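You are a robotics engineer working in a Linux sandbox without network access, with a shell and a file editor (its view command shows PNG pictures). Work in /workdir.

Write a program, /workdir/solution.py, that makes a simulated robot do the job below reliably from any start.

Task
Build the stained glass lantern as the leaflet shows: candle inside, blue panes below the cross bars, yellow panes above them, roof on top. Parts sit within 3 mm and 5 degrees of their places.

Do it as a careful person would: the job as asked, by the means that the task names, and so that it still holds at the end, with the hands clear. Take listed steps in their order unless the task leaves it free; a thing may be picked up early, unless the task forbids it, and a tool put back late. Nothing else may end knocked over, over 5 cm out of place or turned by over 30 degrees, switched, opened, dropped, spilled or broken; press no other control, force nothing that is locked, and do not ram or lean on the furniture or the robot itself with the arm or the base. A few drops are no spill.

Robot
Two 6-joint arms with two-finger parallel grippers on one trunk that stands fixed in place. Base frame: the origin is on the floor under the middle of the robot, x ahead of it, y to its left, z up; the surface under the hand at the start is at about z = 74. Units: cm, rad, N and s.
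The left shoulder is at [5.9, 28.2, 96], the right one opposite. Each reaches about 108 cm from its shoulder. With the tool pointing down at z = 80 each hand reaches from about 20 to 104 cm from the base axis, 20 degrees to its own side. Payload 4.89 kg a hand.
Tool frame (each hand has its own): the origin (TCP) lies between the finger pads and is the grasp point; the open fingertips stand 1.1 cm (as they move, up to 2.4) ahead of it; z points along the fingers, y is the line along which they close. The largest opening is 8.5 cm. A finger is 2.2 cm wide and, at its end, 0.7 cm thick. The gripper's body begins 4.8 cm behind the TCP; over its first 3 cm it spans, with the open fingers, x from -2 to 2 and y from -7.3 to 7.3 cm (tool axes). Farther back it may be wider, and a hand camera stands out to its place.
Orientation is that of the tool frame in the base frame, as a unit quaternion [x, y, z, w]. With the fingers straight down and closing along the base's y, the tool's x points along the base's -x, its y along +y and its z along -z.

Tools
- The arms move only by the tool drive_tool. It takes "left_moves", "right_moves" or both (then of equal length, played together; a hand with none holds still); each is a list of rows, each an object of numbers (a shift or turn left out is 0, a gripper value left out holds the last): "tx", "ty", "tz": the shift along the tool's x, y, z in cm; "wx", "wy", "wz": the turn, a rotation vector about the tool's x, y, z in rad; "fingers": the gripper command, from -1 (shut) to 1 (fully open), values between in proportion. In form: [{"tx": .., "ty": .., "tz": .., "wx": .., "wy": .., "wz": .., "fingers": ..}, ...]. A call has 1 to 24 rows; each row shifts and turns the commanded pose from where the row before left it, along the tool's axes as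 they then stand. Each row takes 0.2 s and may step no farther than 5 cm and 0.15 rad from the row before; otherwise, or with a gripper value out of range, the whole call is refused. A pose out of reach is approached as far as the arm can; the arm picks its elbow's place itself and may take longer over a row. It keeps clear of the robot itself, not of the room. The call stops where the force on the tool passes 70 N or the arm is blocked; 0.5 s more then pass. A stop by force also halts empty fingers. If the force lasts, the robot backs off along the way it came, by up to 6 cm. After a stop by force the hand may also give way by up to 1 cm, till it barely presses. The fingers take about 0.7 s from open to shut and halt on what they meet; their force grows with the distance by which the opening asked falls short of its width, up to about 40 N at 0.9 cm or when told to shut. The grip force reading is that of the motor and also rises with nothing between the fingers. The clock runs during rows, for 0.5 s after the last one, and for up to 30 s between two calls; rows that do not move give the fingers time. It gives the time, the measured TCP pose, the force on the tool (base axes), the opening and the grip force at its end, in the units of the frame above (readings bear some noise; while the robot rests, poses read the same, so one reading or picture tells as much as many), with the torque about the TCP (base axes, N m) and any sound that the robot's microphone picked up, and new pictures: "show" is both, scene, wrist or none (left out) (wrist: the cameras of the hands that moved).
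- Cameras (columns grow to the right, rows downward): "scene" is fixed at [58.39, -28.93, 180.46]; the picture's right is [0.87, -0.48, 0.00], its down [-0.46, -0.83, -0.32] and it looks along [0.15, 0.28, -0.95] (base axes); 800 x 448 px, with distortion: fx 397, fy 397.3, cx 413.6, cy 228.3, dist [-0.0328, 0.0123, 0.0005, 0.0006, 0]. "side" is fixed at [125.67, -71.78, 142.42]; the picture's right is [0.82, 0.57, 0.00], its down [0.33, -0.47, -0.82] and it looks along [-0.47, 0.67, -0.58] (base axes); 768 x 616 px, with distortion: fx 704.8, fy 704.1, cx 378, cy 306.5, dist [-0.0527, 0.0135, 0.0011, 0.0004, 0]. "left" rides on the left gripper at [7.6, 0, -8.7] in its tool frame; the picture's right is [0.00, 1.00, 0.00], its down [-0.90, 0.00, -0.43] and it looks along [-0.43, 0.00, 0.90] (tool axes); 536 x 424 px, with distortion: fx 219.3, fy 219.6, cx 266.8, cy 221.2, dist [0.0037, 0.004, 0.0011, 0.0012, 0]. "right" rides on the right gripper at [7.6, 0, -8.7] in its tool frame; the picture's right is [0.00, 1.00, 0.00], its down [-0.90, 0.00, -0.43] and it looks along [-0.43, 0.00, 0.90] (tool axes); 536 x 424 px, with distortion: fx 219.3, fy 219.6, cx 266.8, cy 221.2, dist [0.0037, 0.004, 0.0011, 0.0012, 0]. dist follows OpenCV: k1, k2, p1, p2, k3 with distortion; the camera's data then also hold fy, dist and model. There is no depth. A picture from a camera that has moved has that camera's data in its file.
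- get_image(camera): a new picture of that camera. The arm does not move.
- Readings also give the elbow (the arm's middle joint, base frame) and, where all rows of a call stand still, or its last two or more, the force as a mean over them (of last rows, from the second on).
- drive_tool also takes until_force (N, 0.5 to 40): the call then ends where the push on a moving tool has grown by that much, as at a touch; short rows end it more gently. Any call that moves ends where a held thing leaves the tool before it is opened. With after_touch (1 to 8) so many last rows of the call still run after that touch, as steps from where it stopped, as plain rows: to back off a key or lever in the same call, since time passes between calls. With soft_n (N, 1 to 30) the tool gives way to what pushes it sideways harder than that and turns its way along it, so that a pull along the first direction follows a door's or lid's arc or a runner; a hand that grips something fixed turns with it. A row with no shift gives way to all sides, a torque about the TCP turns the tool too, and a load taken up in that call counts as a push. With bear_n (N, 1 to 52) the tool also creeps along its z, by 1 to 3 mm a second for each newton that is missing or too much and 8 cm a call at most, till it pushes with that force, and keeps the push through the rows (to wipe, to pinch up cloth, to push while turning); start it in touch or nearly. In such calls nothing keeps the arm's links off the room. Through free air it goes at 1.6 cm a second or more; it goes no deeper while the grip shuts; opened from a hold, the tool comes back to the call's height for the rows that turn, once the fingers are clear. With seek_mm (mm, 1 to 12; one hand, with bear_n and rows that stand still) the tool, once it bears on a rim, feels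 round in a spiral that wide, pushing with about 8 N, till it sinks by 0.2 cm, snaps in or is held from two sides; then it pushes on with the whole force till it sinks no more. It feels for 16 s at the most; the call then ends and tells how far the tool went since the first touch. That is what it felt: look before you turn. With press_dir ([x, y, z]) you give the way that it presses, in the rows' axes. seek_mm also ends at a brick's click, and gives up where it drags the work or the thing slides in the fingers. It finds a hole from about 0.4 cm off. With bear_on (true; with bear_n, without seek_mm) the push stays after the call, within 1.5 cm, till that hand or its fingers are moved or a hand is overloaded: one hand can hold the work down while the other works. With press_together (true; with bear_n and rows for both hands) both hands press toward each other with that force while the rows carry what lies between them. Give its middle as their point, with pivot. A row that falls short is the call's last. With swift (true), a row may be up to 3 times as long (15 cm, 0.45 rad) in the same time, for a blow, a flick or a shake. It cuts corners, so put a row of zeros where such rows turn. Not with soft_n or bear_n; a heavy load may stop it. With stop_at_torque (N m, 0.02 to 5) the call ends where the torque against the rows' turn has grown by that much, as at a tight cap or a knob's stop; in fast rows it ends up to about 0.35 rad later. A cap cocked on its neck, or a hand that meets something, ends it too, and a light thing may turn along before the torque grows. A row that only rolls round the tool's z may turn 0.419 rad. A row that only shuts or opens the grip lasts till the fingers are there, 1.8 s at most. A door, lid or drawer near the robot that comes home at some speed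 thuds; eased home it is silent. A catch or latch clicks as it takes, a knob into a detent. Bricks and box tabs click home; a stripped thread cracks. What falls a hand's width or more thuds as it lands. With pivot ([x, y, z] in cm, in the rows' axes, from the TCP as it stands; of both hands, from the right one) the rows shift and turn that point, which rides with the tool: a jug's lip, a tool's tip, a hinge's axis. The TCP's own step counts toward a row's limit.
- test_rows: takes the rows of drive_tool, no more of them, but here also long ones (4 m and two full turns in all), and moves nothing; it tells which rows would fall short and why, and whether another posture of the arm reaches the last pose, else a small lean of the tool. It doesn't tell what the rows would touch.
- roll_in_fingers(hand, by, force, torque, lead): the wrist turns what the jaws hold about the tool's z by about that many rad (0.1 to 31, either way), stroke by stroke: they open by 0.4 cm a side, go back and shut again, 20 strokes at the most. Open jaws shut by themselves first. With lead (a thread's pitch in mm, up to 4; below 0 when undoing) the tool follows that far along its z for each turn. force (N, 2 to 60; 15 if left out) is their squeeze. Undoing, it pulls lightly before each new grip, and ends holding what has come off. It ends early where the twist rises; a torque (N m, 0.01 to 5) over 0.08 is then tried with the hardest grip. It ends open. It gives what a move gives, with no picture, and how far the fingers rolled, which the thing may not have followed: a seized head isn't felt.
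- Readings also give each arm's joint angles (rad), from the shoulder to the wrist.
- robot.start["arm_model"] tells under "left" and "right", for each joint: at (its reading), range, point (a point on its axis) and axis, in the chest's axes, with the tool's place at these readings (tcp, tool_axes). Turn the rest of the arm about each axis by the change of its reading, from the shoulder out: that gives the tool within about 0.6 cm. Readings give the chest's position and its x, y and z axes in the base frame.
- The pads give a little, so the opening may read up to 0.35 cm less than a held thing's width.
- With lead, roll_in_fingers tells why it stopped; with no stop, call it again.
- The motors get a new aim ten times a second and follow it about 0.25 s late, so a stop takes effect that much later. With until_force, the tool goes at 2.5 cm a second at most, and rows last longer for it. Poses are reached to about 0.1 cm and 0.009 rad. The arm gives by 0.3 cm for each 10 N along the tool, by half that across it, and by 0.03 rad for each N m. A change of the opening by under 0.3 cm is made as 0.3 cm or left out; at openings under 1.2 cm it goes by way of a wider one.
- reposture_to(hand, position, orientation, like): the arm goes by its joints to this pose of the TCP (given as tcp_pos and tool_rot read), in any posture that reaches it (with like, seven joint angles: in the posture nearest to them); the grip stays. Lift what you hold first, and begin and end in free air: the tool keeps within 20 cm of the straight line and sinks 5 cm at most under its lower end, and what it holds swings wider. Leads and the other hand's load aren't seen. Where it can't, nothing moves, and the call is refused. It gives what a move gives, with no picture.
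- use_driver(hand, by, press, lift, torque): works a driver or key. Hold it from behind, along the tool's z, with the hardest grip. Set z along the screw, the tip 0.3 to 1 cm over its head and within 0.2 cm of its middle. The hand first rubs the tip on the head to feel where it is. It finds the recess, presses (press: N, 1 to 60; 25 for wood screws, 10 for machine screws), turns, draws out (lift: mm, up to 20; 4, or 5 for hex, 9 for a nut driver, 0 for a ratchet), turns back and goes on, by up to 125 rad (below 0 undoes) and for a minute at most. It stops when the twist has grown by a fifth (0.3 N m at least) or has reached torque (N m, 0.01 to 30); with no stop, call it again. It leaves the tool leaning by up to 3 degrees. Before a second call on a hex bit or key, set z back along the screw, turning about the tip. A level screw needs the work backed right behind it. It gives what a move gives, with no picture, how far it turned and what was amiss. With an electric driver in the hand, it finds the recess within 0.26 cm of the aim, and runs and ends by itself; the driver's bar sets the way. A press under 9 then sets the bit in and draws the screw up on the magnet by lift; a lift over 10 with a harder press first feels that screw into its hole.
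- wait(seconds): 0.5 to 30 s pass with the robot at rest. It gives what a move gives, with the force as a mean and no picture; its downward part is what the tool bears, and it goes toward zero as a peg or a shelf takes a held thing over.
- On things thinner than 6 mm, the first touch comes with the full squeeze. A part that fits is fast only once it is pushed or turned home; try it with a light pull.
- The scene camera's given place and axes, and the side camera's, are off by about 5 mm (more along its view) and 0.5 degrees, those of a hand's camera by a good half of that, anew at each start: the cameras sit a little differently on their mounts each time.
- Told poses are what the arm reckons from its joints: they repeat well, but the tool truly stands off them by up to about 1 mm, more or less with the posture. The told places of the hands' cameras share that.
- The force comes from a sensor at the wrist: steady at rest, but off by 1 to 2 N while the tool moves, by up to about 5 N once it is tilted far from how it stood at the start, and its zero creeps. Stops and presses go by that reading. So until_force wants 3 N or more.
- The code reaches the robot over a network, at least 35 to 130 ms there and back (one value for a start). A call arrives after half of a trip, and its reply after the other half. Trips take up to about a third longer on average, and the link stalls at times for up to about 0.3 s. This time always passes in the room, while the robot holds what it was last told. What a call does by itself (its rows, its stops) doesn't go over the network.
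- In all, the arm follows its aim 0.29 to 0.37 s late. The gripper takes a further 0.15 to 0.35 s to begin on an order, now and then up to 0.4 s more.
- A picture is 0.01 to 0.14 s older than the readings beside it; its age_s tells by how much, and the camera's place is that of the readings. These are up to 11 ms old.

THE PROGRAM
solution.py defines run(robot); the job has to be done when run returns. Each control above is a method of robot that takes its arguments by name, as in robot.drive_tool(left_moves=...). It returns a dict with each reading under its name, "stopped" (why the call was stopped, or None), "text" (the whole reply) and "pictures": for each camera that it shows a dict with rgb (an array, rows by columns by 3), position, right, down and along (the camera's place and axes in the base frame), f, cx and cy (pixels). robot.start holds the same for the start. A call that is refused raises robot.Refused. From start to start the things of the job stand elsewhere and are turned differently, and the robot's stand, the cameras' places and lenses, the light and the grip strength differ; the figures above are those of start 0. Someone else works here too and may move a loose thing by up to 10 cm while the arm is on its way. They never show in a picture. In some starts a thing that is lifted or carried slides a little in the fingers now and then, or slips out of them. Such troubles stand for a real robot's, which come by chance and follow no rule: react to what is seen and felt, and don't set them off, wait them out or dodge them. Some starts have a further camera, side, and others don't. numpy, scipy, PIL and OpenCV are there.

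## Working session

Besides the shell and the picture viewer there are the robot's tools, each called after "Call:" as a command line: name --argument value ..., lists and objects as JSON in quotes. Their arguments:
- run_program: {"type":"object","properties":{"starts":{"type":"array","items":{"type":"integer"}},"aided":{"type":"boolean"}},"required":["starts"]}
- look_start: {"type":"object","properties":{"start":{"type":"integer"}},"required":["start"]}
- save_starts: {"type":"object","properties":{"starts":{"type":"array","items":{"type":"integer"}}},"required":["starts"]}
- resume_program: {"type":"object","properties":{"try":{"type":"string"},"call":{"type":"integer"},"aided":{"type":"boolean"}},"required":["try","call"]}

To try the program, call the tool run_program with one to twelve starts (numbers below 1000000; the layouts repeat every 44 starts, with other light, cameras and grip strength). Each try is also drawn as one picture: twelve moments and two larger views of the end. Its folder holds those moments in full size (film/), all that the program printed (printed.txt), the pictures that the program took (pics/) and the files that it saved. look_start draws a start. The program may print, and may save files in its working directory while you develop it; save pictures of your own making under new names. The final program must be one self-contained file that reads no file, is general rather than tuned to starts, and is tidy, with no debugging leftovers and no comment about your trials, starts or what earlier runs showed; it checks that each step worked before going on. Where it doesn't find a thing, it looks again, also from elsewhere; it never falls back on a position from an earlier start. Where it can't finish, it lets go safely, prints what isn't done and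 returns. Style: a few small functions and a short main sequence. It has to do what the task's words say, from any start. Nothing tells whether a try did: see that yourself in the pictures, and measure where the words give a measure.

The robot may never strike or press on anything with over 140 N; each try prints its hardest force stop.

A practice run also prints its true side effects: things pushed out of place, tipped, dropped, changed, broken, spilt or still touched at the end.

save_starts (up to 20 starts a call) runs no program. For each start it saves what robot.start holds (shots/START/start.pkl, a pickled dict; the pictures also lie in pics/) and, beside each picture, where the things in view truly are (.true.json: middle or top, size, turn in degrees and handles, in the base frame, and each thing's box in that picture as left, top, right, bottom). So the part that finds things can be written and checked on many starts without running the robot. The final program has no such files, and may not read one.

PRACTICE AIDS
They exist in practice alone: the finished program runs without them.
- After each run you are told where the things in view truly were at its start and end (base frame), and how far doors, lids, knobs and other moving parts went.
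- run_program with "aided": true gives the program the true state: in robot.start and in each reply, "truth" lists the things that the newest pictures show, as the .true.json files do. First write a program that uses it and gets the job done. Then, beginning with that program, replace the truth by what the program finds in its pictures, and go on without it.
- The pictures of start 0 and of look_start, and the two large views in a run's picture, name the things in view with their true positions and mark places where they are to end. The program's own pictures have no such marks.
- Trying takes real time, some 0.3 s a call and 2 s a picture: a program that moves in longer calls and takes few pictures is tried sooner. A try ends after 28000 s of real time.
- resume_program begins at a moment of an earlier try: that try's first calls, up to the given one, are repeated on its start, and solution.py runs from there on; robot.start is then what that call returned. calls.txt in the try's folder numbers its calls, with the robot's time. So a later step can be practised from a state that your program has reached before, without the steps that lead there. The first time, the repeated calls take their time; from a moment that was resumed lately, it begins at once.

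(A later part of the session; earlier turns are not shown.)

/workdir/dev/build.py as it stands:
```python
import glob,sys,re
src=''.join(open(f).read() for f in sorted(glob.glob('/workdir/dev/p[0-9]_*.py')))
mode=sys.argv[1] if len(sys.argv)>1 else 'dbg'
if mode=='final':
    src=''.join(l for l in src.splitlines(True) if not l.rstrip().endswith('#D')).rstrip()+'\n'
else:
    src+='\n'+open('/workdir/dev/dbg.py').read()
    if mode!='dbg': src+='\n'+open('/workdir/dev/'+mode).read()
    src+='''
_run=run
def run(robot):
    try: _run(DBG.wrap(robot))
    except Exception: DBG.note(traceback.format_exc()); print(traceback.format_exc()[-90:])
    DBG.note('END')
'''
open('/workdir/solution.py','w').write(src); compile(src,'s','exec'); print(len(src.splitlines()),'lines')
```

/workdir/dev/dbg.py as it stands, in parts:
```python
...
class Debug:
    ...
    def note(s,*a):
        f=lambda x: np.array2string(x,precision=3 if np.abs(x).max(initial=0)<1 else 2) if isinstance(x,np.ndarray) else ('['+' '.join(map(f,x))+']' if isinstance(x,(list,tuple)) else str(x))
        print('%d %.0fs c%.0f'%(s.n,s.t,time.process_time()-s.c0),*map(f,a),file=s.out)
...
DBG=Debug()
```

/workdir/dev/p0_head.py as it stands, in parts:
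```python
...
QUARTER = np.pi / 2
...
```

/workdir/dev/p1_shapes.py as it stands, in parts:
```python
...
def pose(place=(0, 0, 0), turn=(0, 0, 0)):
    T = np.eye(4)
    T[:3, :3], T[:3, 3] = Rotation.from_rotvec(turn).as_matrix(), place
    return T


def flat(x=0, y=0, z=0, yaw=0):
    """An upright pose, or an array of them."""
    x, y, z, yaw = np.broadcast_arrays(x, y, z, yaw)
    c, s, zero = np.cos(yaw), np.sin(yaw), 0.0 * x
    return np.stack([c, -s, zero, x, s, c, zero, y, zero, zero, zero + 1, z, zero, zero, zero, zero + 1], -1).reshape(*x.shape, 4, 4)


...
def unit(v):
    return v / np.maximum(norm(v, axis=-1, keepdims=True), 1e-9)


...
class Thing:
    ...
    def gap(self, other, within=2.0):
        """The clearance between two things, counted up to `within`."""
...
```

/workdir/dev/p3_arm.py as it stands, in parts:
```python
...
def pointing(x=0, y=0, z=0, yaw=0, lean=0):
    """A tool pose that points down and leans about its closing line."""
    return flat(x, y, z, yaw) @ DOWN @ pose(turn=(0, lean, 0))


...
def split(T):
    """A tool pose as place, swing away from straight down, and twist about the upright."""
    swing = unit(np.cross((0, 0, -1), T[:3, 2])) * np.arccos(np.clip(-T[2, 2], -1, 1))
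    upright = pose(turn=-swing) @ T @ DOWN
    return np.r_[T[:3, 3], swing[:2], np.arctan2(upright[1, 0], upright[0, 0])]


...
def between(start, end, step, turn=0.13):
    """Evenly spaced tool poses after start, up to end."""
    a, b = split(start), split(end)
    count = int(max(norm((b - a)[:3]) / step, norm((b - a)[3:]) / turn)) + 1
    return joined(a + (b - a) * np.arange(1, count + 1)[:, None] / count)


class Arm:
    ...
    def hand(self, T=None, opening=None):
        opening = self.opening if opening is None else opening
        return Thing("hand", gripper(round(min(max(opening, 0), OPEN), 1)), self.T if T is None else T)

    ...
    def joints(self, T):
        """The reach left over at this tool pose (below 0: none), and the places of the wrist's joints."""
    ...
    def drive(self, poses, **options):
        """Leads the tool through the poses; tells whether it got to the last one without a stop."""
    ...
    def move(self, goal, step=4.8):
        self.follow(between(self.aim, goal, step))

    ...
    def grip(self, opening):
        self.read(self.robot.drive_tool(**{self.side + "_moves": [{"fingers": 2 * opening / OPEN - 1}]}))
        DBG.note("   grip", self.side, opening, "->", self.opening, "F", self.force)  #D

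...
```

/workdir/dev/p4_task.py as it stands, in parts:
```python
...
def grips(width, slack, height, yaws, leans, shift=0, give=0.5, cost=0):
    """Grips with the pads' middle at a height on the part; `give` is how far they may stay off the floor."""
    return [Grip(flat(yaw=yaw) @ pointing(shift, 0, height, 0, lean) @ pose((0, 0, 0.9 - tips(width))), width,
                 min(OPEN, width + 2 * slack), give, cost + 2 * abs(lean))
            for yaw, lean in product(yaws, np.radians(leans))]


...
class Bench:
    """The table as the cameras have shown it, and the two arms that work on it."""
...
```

View /tmp/a.png

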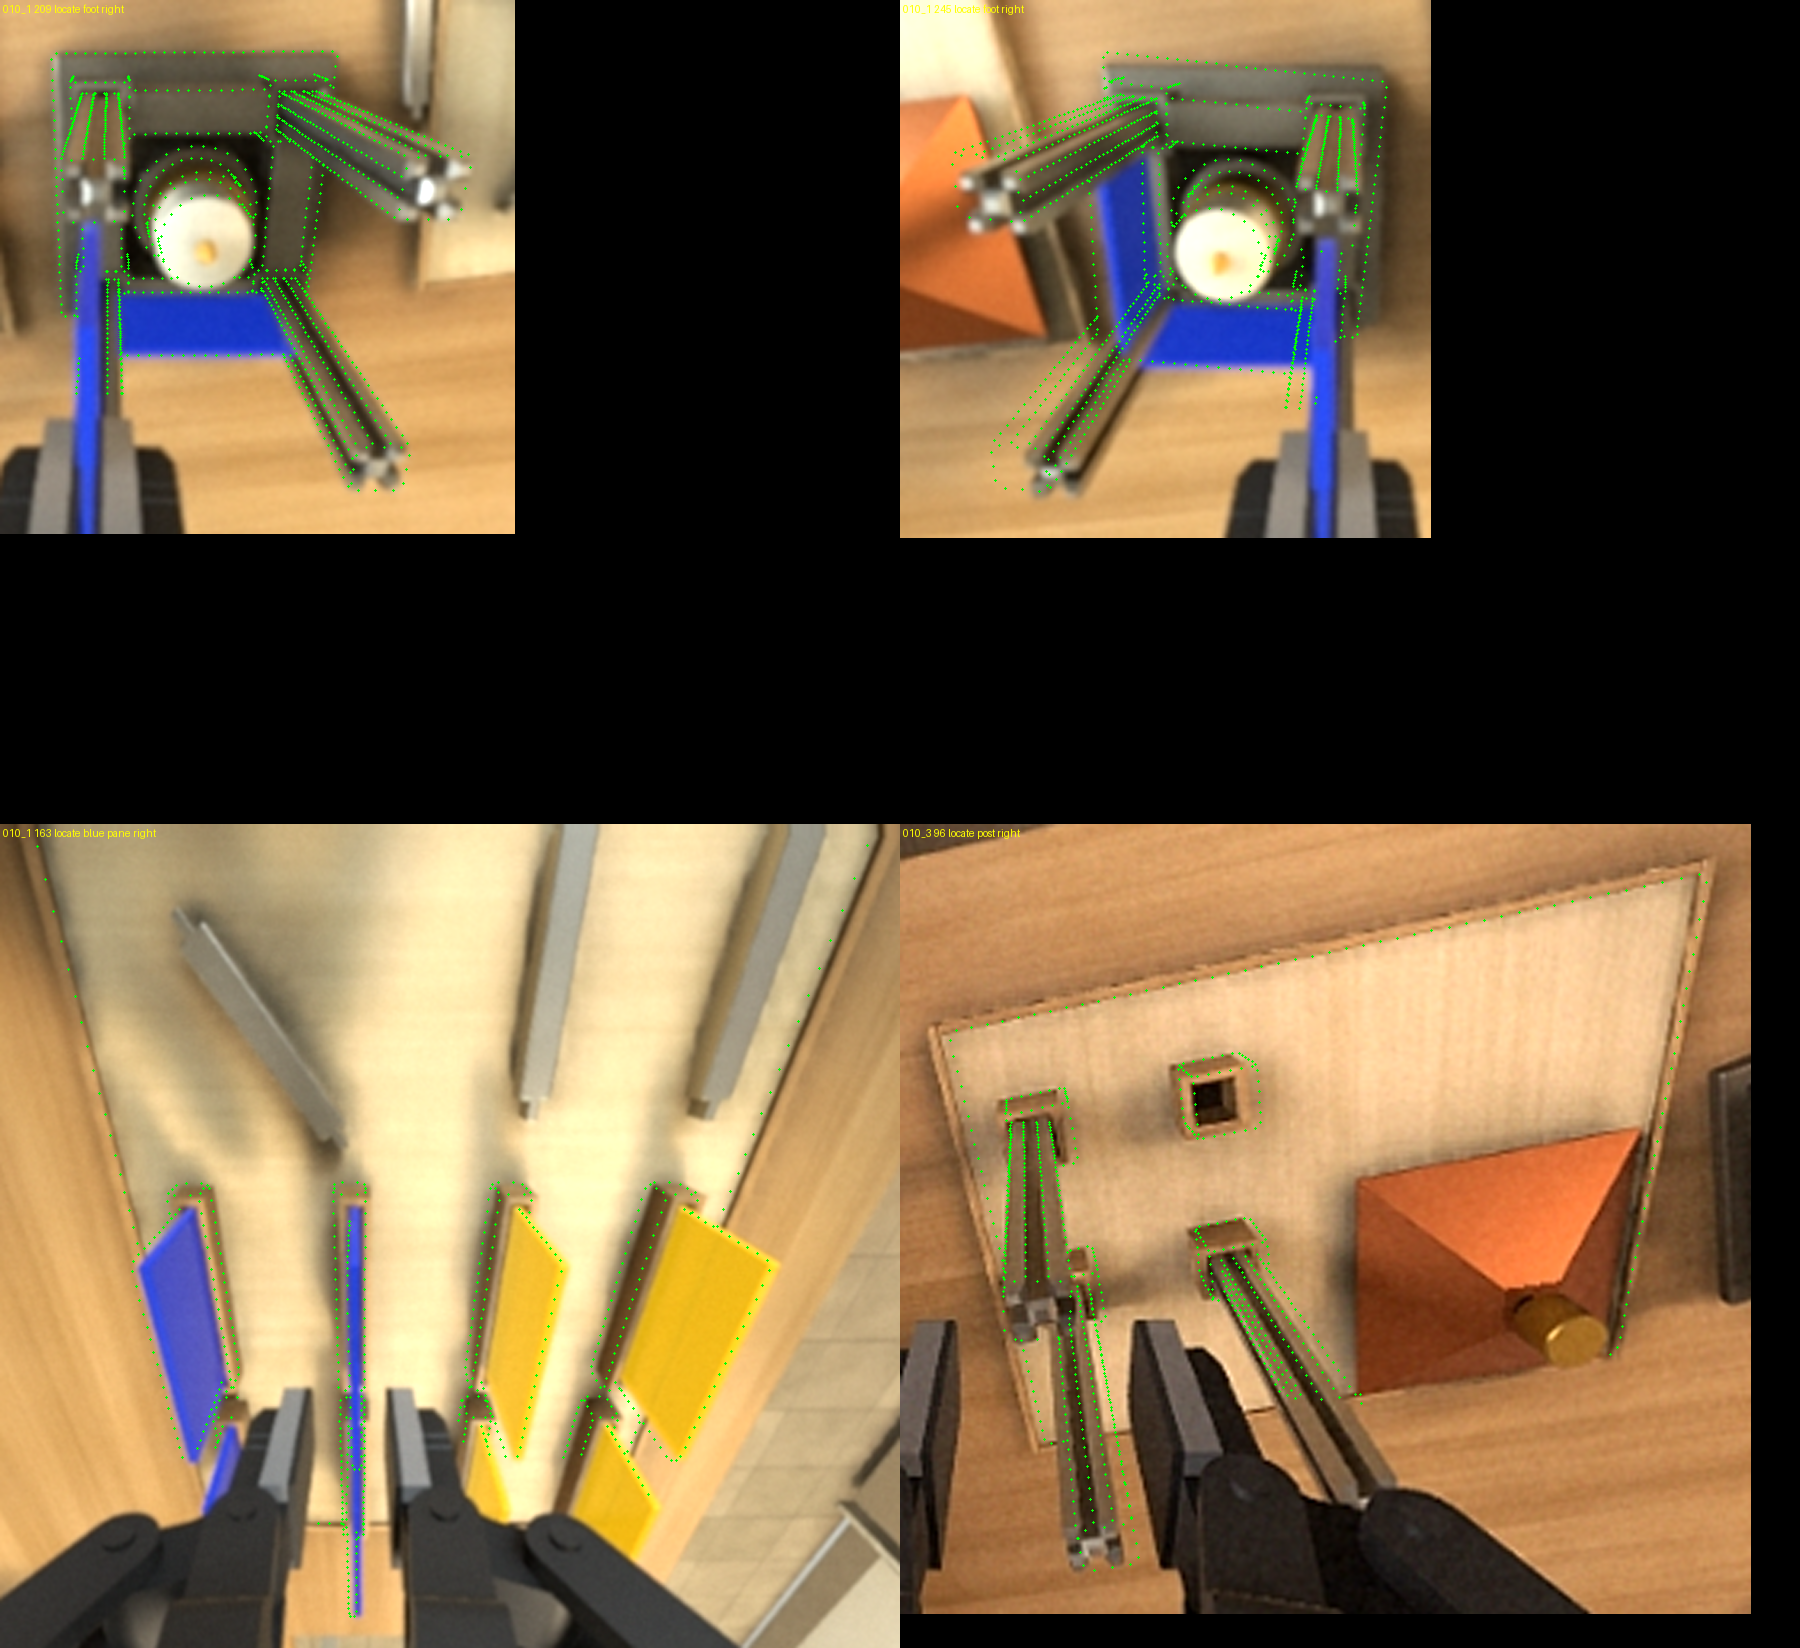

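```bash
cd /workdir/dev; cat > e7.py <<'E'
def run(robot):
    b=Bench(robot); L,R=b.left,b.right
    g1=grips(.3,.75,4.3,[0],[-45],-2.7)[0]; g2=grips(.3,.75,4.3,[np.pi],[0],-0.3)[0]
    cases=[('pane',g1,g2),('lying',grips(6.9,.5,2.7,[QUARTER],[90])[0],g2),('lying',grips(6.9,.5,2.7,[-QUARTER],[90])[0],g2),('lying',grips(6.9,.5,2.7,[-QUARTER],[-90])[0],g2),('lying',grips(6.9,.5,2.7,[QUARTER],[-90])[0],g2)]
    for name,gl,gr in cases:
        zl,zr=gl.T[:3,2],gr.T[:3,2]; M=np.eye(4); M[1,:3],M[2,:3]=unit(zr-zl),-unit(zr+zl); M[0,:3]=np.cross(M[1,:3],M[2,:3])
        P=flat(62,0,100)@M@pose(-(gl.T+gr.T)[:3,3]/2); A,B=P@gl.T,P@gr.T
        DBG.note(name,split(A),split(B),L.joints(A)[0],R.joints(B)[0],L.hand(A,gl.width).gap(R.hand(B,gr.opening)))
        if min(L.joints(A)[0],R.joints(B)[0])<0 or L.hand(A,gl.width).gap(R.hand(B,gr.opening))<.2: continue
        L.grip(gl.width if gl.width>1 else 0); R.grip(gr.opening)
        try:
            R.move(pointing(60,-30,106)); L.move(pointing(60,30,106)); L.move(A); R.move(B@pose((0,0,-8)))
            DBG.note('gap',L.hand().gap(R.hand(),6))
            for d in (5,3,2,1,0):
                R.drive(between(R.aim,B@pose((0,0,-d)),.5),until_force=6); DBG.note(d,(inv(B)@R.T)[:3,3],L.force,R.force,L.hand().gap(R.hand(),6))
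            R.grip(0); robot.get_image(camera='side' if 'side' in robot.start['pictures'] else 'scene'); L.grip(gl.opening)
            L.move(A@pose((0,0,-8)),1); R.move(B@pose((0,0,-8)))
        except Setback as e: DBG.note('SETBACK',e)
E
python build.py e7.py
```

```text
1323 lines
```

Call:
run_program --starts '[0]'

```text
start 0: the program ran to its end; ended at 80 s after 48 calls; force stops 0; side effects: none; picture: runs/011_start0/film.png
truly, at the start (base frame, cm): lantern foot middle [88.4, -12.3, 75.6], turned 85.0 degrees; candle sleeve middle [70.8, -24.1, 76.0], turned -89.0 degrees; battery candle middle [72.1, -33.9, 77.8], turned 177.0 degrees; corner post middle [79.1, -38.4, 82.1], turned -89.0 degrees; lantern pane middle [84.8, 21.7, 77.3], turned -90.0 degrees; lantern pane middle [74.4, 21.7, 77.3], turned -90.0 degrees; cross bar middle [84.8, 3.1, 75.1], turned -90.0 degrees; corner post middle [79.2, -45.2, 82.1], turned -89.0 degrees; lantern pane middle [84.8, 12.5, 77.3], turned -90.0 degrees; lantern pane middle [74.4, 12.5, 77.3], turned -90.0 degrees; cross bar middle [77.3, 4.7, 75.1], turned 41.0 degrees; corner post middle [72.1, -38.6, 82.1], turned -89.0 degrees; lantern pane middle [79.6, 21.7, 77.3], turned -90.0 degrees; lantern pane middle [69.2, 21.7, 77.3], turned -90.0 degrees; cross bar middle [82.4, -2.7, 74.5], turned 9.0 degrees; corner post middle [72.2, -45.4, 82.1], turned -89.0 degrees
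truly, at the end (base frame, cm): lantern foot middle [88.4, -12.3, 75.6], turned 85.0 degrees; candle sleeve middle [70.8, -24.1, 76.0], turned -89.0 degrees; battery candle middle [72.1, -33.9, 77.8], turned 177.0 degrees; corner post middle [79.1, -38.4, 82.1], turned -89.0 degrees; lantern pane middle [84.8, 21.7, 77.3], turned -90.0 degrees; lantern pane middle [74.4, 21.7, 77.3], turned -90.0 degrees; cross bar middle [84.8, 3.1, 75.1], turned -90.0 degrees; corner post middle [79.2, -45.2, 82.1], turned -89.0 degrees; lantern pane middle [84.8, 12.5, 77.3], turned -90.0 degrees; lantern pane middle [74.4, 12.5, 77.3], turned -90.0 degrees; cross bar middle [77.3, 4.7, 75.1], turned 41.0 degrees; corner post middle [72.1, -38.6, 82.1], turned -89.0 degrees; lantern pane middle [79.6, 21.7, 77.3], turned -90.0 degrees; lantern pane middle [69.2, 21.7, 77.3], turned -90.0 degrees; cross bar middle [82.4, -2.7, 74.5], turned 9.0 degrees; corner post middle [72.2, -45.4, 82.1], turned -89.0 degrees
```

```bash
cd /workdir/runs; cat 011_start0/out.txt | cut -c1-330; ls 011_start0/pics
```

```text
0 0s c0 pane [ 62.     1.96 100.57  -0.39   0.    -1.57] [62.   -1.96 99.43  0.39  0.    1.57] 22.757865503411267 23.245436131120677 0.38156548328111795
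1 2s c0    grip left 0 -> 0.0 F [-0.4 -0.2 -0.1]
2 4s c0    grip right 1.8 -> 1.79 F [0.  0.2 0.3]
6 13s c0 gap 3.1697017679664503
7 15s c0    drive r [ 61.98  -3.91 104.07] miss [-0.02  -0.037  0.025] F [ 0.3 -0.6  0.5] w 1.79 
7 15s c0 5 [ 0.02  0.02 -5.04] [-0.9  0.  -0.4] [ 0.3 -0.6  0.5] 2.243485411216266
8 16s c0    drive r [ 61.98  -3.09 102.26] miss [-0.02   0.018  0.062] F [ 0.4 -0.7  0.3] w 1.79 
8 16s c0 3 [-0.04  0.02 -3.05] [-0.9  0.  -0.4] [ 0.4 -0.7  0.3] 1.2164547151805682
9 18s c0    drive r [ 62.08  -2.74 101.25] miss [ 0.08  -0.015 -0.024] F [ 0.1 -0.8 -0.1] w 1.79 
9 18s c0 2 [ 0.02 -0.08 -1.98] [-0.9  0.  -0.4] [ 0.1 -0.8 -0.1] 0.7941728849648508
10 18s c0    drive r [ 61.98  -2.37 100.35] miss [-0.02  -0.027  0.   ] F [ 0.  -0.8  0.3] w 1.79 
10 18s c0 1 [ 0.03  0.02 -1.01] [-0.9  0.  -0.4] [ 0.  -0.8  0.3] 0.3790145473261002
11 20s c0    drive r [62.03 -2.03 99.47] miss [ 0.03  -0.07   0.044] F [-0.1 -0.7  0.2] w 1.79 
11 20s c0 0 [ 0.048 -0.03  -0.068] [-0.9  0.  -0.4] [-0.1 -0.7  0.2] 0.41458800871855184
12 21s c0    grip right 0 -> 0.0 F [ 0.2 -0.8  0.1]
14 23s c0    grip left 1.8 -> 1.79 F [-0.5 -0.2 -0.4]
16 26s c0 lying [61.85  1.36 99.17 -0.79 -0.    1.57] [ 62.15  -1.36 100.83   0.79   0.     3.14] 28.645121346086363 -1 1.81166666666667
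16 26s c0 lying [62.15  1.36 99.17 -0.79  0.    1.57] [ 61.85  -1.36 100.83   0.79   0.    -0.  ] 28.378192615590862 28.03183390636257 1.8116666666666705
17 28s c0    grip left 6.9 -> 6.92 F [-1.5  0.5 -1.6]
18 29s c0    grip right 1.8 -> 1.79 F [ 0.2 -0.4 -0.3]
22 41s c0 gap 4.3282216515735445
23 43s c0    drive r [ 61.82  -4.94 104.36] miss [-0.03  -0.041 -0.004] F [ 0.6 -1.4  0.1] w 1.79 
23 43s c0 5 [ 0.03 -0.03 -5.03] [-1.6 -0.5 -0.8] [ 0.6 -1.4  0.1] 2.5775502203590124
24 44s c0    drive r [ 61.83  -3.54 102.97] miss [-0.02  -0.055  0.021] F [ 0.5 -1.2  0.2] w 1.79 
24 44s c0 3 [ 0.02 -0.02 -3.05] [-1.6 -0.5 -0.8] [ 0.5 -1.2  0.2] 1.5741586377797754
25 46s c0    drive r [ 61.86  -2.77 102.25] miss [0.01  0.008 0.008] F [ 0.4 -1.6  0.3] w 1.79 
25 46s c0 2 [-0.01  0.01 -2.  ] [-1.6 -0.5 -0.8] [ 0.4 -1.6  0.3] 1.6733450500311742
26 47s c0    drive r [ 61.76  -2.11 101.56] miss [-0.09  -0.039  0.025] F [ 0.6 -1.3  0. ] w 1.79 
26 47s c0 1 [ 0.09 -0.01 -1.05] [-1.6 -0.5 -0.8] [ 0.6 -1.3  0. ] 1.5517461460006359
27 48s c0    drive r [ 61.79  -1.44 100.87] miss [-0.06  -0.076  0.042] F [ 0.9 -0.9  0.2] w 1.79 
27 48s c0 0 [ 0.06  -0.024 -0.083] [-1.6 -0.5 -0.8] [ 0.9 -0.9  0.2] 1.420309533392738
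28 49s c0    grip right 0 -> 0.0 F [ 1.  -1.1  0.1]
30 50s c0    grip left 7.9 -> 7.93 F [-1.7 -0.3 -1.8]
32 54s c0 lying [61.85  1.36 99.17 -0.79  0.   -1.57] [ 62.15  -1.36 100.83   0.79   0.     3.14] 28.645121346086363 -1 1.8116666666666696
32 54s c0 lying [62.15  1.36 99.17 -0.79 -0.   -1.57] [ 61.85  -1.36 100.83   0.79   0.    -0.  ] 28.378192615590862 28.03183390636257 1.81166666666667
33 55s c0    grip left 6.9 -> 6.92 F [-1.4 -0.3 -1.4]
34 56s c0    grip right 1.8 -> 1.79 F [ 0.8 -1.  -0.1]
38 68s c0 gap 6.0
39 70s c0    drive r [ 61.83  -4.88 104.46] miss [-0.02   0.019  0.096] F [ 0.6 -1.4 -0.2] w 1.79 
39 70s c0 5 [ 0.02  0.08 -5.05] [-0.9  0.1  0.2] [ 0.6 -1.4 -0.2] 3.659467437700841
40 71s c0    drive r [ 61.84  -3.53 102.96] miss [-0.01  -0.045  0.011] F [ 0.2 -1.3  0.3] w 1.79 
40 71s c0 3 [ 0.01 -0.02 -3.04] [-0.9  0.1  0.2] [ 0.2 -1.3  0.3] 2.1173045275142144
41 72s c0    drive r [ 61.83  -2.85 102.24] miss [-0.02  -0.072 -0.002] F [ 0.7 -1.   0. ] w 1.79 
41 72s c0 2 [ 0.02 -0.05 -2.05] [-0.9  0.1  0.2] [ 0.7 -1.   0. ] 1.8592436128715146
42 73s c0    drive r [ 61.78  -2.07 101.62] miss [-0.07   0.001  0.085] F [ 0.7 -1.2 -0.3] w 1.79 
42 73s c0 1 [ 0.07  0.06 -1.06] [-0.9  0.1  0.2] [ 0.7 -1.2 -0.3] 1.8160684972521666
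43 74s c0    drive r [ 61.83  -1.42 100.89] miss [-0.02  -0.056  0.062] F [ 0.6 -1.3  0.3] w 1.79 
43 74s c0 0 [ 0.02   0.004 -0.083] [-0.9  0.1  0.2] [ 0.6 -1.3  0.3] 1.863582564892694
44 76s c0    grip right 0 -> 0.0 F [ 0.6 -1.3  0.3]
46 77s c0    grip left 7.9 -> 7.93 F [-1.5 -0.7 -1. ]
48 80s c0 END
000_left.json
000_left.png
000_right.json
000_right.png
000_scene.json
000_scene.png
000_side.json
000_side.png
016_side.json
016_side.png
036_side.json
036_side.png
057_side.json
057_side.png
```

```bash
cd /workdir/dev; wc -l p*.py; cat p0_head.py p1_shapes.py
```

```text
   28 p0_head.py
  173 p1_shapes.py
  242 p2_vision.py
  200 p3_arm.py
  273 p4_task.py
  343 p5_build.py
 1259 total
"""Builds the stained glass lantern.

Every part has a small solid model. The models are found in the hand cameras' pictures, and the
same models serve to plan grips and free paths. The right hand does the assembly; the left hand
brings what lies out of its reach and watches each fit from the side. Units: cm, rad, N.
"""
from collections import namedtuple
from contextlib import contextmanager
from functools import cached_property, lru_cache
from itertools import islice, product, takewhile

import cv2
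import numpy as np
from numpy.linalg import inv, norm
from scipy.ndimage import map_coordinates
from scipy.sparse.csgraph import dijkstra
from scipy.spatial.transform import Rotation

TABLE = 74.0
QUARTER = np.pi / 2
GREY, DARK, WHITE, BRASS, COPPER, BLUE, YELLOW, PLY, STEEL = range(9)
BLUER = {GREY: 1, DARK: 1, WHITE: 1, BRASS: -1, COPPER: -1, BLUE: 1, YELLOW: -1, PLY: 1}  # than the wood around


class Setback(Exception):
    """A step did not work out; it may be tried again."""


# ---------------------------------------------------------------- poses and solids

def pose(place=(0, 0, 0), turn=(0, 0, 0)):
    T = np.eye(4)
    T[:3, :3], T[:3, 3] = Rotation.from_rotvec(turn).as_matrix(), place
    return T


def flat(x=0, y=0, z=0, yaw=0):
    """An upright pose, or an array of them."""
    x, y, z, yaw = np.broadcast_arrays(x, y, z, yaw)
    c, s, zero = np.cos(yaw), np.sin(yaw), 0.0 * x
    return np.stack([c, -s, zero, x, s, c, zero, y, zero, zero, zero + 1, z, zero, zero, zero, zero + 1], -1).reshape(*x.shape, 4, 4)


def around(T, pivot, shifts, turns):
    """The pose shifted over a level grid and turned about an upright through the pivot."""
    x, y, yaw = (a.ravel() for a in np.meshgrid(shifts, shifts, turns))
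    return flat(x + pivot[0], y + pivot[1], 0, yaw) @ flat(-pivot[0], -pivot[1]) @ T


def carry(T, points):
    return points @ T[:3, :3].T + T[:3, 3]


def turn_of(T):
    return Rotation.from_matrix(T[:3, :3]).as_rotvec()


def unit(v):
    return v / np.maximum(norm(v, axis=-1, keepdims=True), 1e-9)


def box(hx, hy, z0, z1, x=0, y=0, top=None, **looks):
    """A box between two heights; top = (hx, hy, x, y) gives it another upper face."""
    corners = np.array([[1, -1], [1, 1], [-1, 1], [-1, -1]])
    tx, ty, *middle = top or (hx, hy, x, y)
    return dict(low=np.c_[corners * (hx, hy) + (x, y), [z0] * 4],
                high=np.c_[corners * (tx, ty) + middle, [z1] * 4], **looks)


def drum(radius, z0, z1, sides=24, **looks):
    a = np.arange(sides) * 2 * np.pi / sides
    circle = radius * np.c_[np.cos(a), np.sin(a)]
    return dict(low=np.c_[circle, [z0] * sides], high=np.c_[circle, [z1] * sides], **looks)


class Shape:
    """Convex solids, with points along their edges and on their faces.

    A solid's "edges" names those that show well in pictures (low, high, side), "colour" its
    colour class; a "hollow" one is a recess, of which only the rim counts.
    """

    def __init__(self, *solids, step=0.4):
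        planes, edges, spots = [], [], []
        for solid in solids:
            low, high, shown = solid["low"], solid["high"], solid.get("edges", "low high side")
            sides = unit(np.cross(np.roll(low, -1, 0) - low, high - low))
            up, round_ = np.array([0, 0, 1.0]), len(low) > 4
            if not solid.get("hollow"):
                normals = np.vstack([sides, up, -up])
                planes.append(np.c_[normals, (normals * np.vstack([low, high[0], low[0]])).sum(1)])
            for i, side in enumerate(sides):
                j = (i + 1) % len(low)
                for name, a, b, one, other in (("low", low[i], low[j], side, -up),
                                               ("high", high[i], high[j], 0.01 * side - up if solid.get("hollow") else side, up),
                                               ("side", low[i], high[i], side, sides[i - 1])):
                    count = max(1 + (len(low) == 4), round(norm(b - a) / step))
                    outline = solid.get("outline", False) or (round_ and name == "side")
                    along = unit(b - a) * (-1 if np.cross(one, other) @ (b - a) < 0 else 1)
                    edges += [[*(a + (b - a) * (k + 0.5) / count), *along, *one, *other, name in shown, outline,
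                               BLUER.get(solid.get("colour"), 0)] for k in range(count)]
                if "colour" in solid and i % max(1, len(low) // 8) == 0:
                    for u, v in product((0.2, 0.5, 0.8)[round_:3 - round_], (0.25, 0.7)):
                        foot, head = low[i] + u * (low[j] - low[i]), high[i] + u * (high[j] - high[i])
                        spots.append([*(foot + v * (head - foot)), *side, solid["colour"]])
                    for face, normal in ((high, up), (low, -up)):
                        spots.append([*(0.7 * face[i] + 0.3 * face.mean(0)), *normal, solid["colour"]])
        self.planes, self.starts = np.vstack(planes), np.cumsum([0] + [len(p) for p in planes[:-1]])
        self.corners = [np.vstack([s["low"], s["high"]]) for s in solids if not s.get("hollow")]
        edges = np.array(edges)
        self.points = np.vstack([edges[:, :3], *self.corners])
        self.edges = edges[(edges[:, 12] > 0) & (self.distance(edges[:, :3]) > -0.03)]
        spots = np.array(spots).reshape(-1, 7)
        self.spots = spots[self.distance(spots[:, :3] + 0.05 * spots[:, 3:6]) > 0]
        self.middle = (self.points.min(0) + self.points.max(0)) / 2
        self.half = np.ptp(self.points, axis=0) / 2

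    def distance(self, points):
        """How far the points lie outside the shape, at least."""
        beyond = points @ self.planes[:, :3].T - self.planes[:, 3]
        return np.maximum.reduceat(beyond, self.starts, axis=1).min(1)

    def hides(self, eye, points, swell):
        """Which lines of sight from the eye to the points pass through the swollen shape."""
        room = self.planes[:, 3] + swell - self.planes[:, :3] @ eye
        rate = (points - eye) @ self.planes[:, :3].T + 1e-12
        enter = np.maximum.reduceat(np.where(rate < 0, room / rate, 0), self.starts, axis=1)
        leave = np.minimum.reduceat(np.where(rate > 0, room / rate, 1), self.starts, axis=1)
        return ((enter < leave) & (leave * norm(points - eye, axis=1)[:, None] > 2)).any(1)

    def facing(self, edges, eyes):
        """Which edge points each eye can see, and which way round those on the outline run."""
        one, other = (eyes @ edges[:, k:k + 3].T > (edges[:, :3] * edges[:, k:k + 3]).sum(1) for k in (6, 9))
        return np.where(edges[:, 13] > 0, one ^ other, one | other), one.astype(np.float32) - other


class Thing:
    def __init__(self, name, shape, T):
        self.name, self.shape, self.T = name, shape, T

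    @property
    def middle(self):
        return carry(self.T, self.shape.middle)

    def gap(self, other, within=2.0):
        """The clearance between two things, counted up to `within`."""
        least = within
        if norm(self.middle - other.middle) < norm(self.shape.half) + norm(other.shape.half) + within:
            for a, b in ((self, other), (other, self)):
                points = carry(inv(b.T) @ a.T, a.shape.points)
                points = points[(abs(points - b.shape.middle) < b.shape.half + within).all(1)]
                least = b.shape.distance(points).min(initial=least)
        return least


# ---------------------------------------------------------------- the parts and the gripper

CORNERS = [(3.8, 3.8), (-3.8, 3.8), (-3.8, -3.8), (3.8, -3.8)]
SIDES = [(3.8, 0, QUARTER), (0, 3.8, 0), (-3.8, 0, QUARTER), (0, -3.8, 0)]
FLOOR = 0.6
PANE_SLOTS = list(product((-7.8, -2.6, 2.6, 7.8), (0, 9.2)))
POST_SLOTS = list(product((-6, 1), (-10.8, -4)))

FOOT = Shape(box(5.8, 5.8, 0, 0.7, edges="high", colour=DARK),
             *[box(1.13, 1.13, 0.7, 3.0, x, y, edges="side") for x, y in CORNERS],
             *[box(half, half, 2, z, x, y, edges="high", hollow=True) for x, y in CORNERS for half, z in ((1.13, 3.2), (0.71, 3.05))],
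             *[box(*((0.8, 2.67) if x else (2.67, 0.8)), 0.7, 3.14, x, y, edges="high") for x, y, _ in SIDES],
             drum(2.54, 0.7, 3.2, 32, edges="high"), drum(2.06, 2, 3.2, 32, edges="high", hollow=True))
SLEEVE = Shape(drum(2.0, 0, 2.8, colour=BRASS), drum(1.74, 2, 2.8, edges="high", hollow=True))
CANDLE = Shape(drum(1.69, 0, 4.6, colour=WHITE), drum(0.4, 4.6, 6.4, 8, edges=""))
POST = Shape(box(0.7, 0.7, 0, 15, colour=STEEL),
             *[box(*half, 0, 15, edges="side") for half in ((0.701, 0.24), (0.24, 0.701))])
BAR = Shape(box(2.9, 0.45, 0, 1.0, colour=GREY), *[box(0.29, 0.15, 0, 1.0, x, outline=True) for x in (-3.16, 3.16)], step=0.3)
PANES = {colour: Shape(box(3.45, 0.15, 0, 5.4, outline=True, colour=colour)) for colour in (BLUE, YELLOW)}
ROOF = Shape(box(4.9, 4.9, 0, 1.15, edges=""), box(5.42, 5.42, 1.15, 4.0, top=(0.9, 0.9, 0, 0), edges="low side", colour=COPPER),
             drum(1.05, 4.0, 6.3, edges="high"))
TRAY = Shape(box(10.1, 13.6, 0, FLOOR, edges=""), box(10.1, 13.6, 0, 0.75, edges="high", colour=PLY, hollow=True),
             *[box(0.2, 14, 0, 0.95, x, 0, edges="") for x in (-10.3, 10.3)],
             *[box(10.1, 0.2, 0, 0.95, 0, y, edges="") for y in (-13.8, 13.8)], step=0.6)
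PLATE, TOWER = Shape(box(5.8, 5.8, 0, 0.8)), Shape(box(4.6, 4.6, 0, 16))
PANE_HOLDER, POST_HOLDER = Shape(box(3.9, 0.5, 0, 1.3)), Shape(box(1.15, 1.15, 0, 2.5))


def tips(opening):
    """How far the fingertips stand ahead of the TCP."""
    return np.interp(opening, [0, 1.5, 3, 4.5, 6, 7.3, 8.5], [2.4, 2.4, 2.33, 2.17, 1.9, 1.55, 1.1])


@lru_cache(None)
def gripper(opening):
    end, solids = tips(opening), []
    for side in (-1, 1):
        pad = side * opening / 2
        solids += [box(1.1, 0.35, end - 0.7, end, 0, pad + side * 0.35),
                   box(1.1, 0.68, end - 3.75, end - 0.7, 0, pad + side * 0.68),
                   box(1.5, 1.55, end - 4.4, end - 3.4, 0, pad + side * 1.55, top=(1.45, 0.7, 0, pad + side * 0.7)),
                   box(2.0, 3.3, -7.0, end - 4.4, 0, side * (3.2 + opening / 10), top=(2.0, 1.6, 0, pad + side * 1.6))]
    return Shape(*solids, box(2.0, 6.5, -9, -7), box(2.0, 4.0, -7, -4.8), drum(3.8, -18, -8.5, 8), drum(5.4, -30, -18, 8),
                 box(1.4, 1.7, -12.7, -8.7, -3.9), box(3.2, 1.7, -13, -8.4, 6.9), step=0.8)
```

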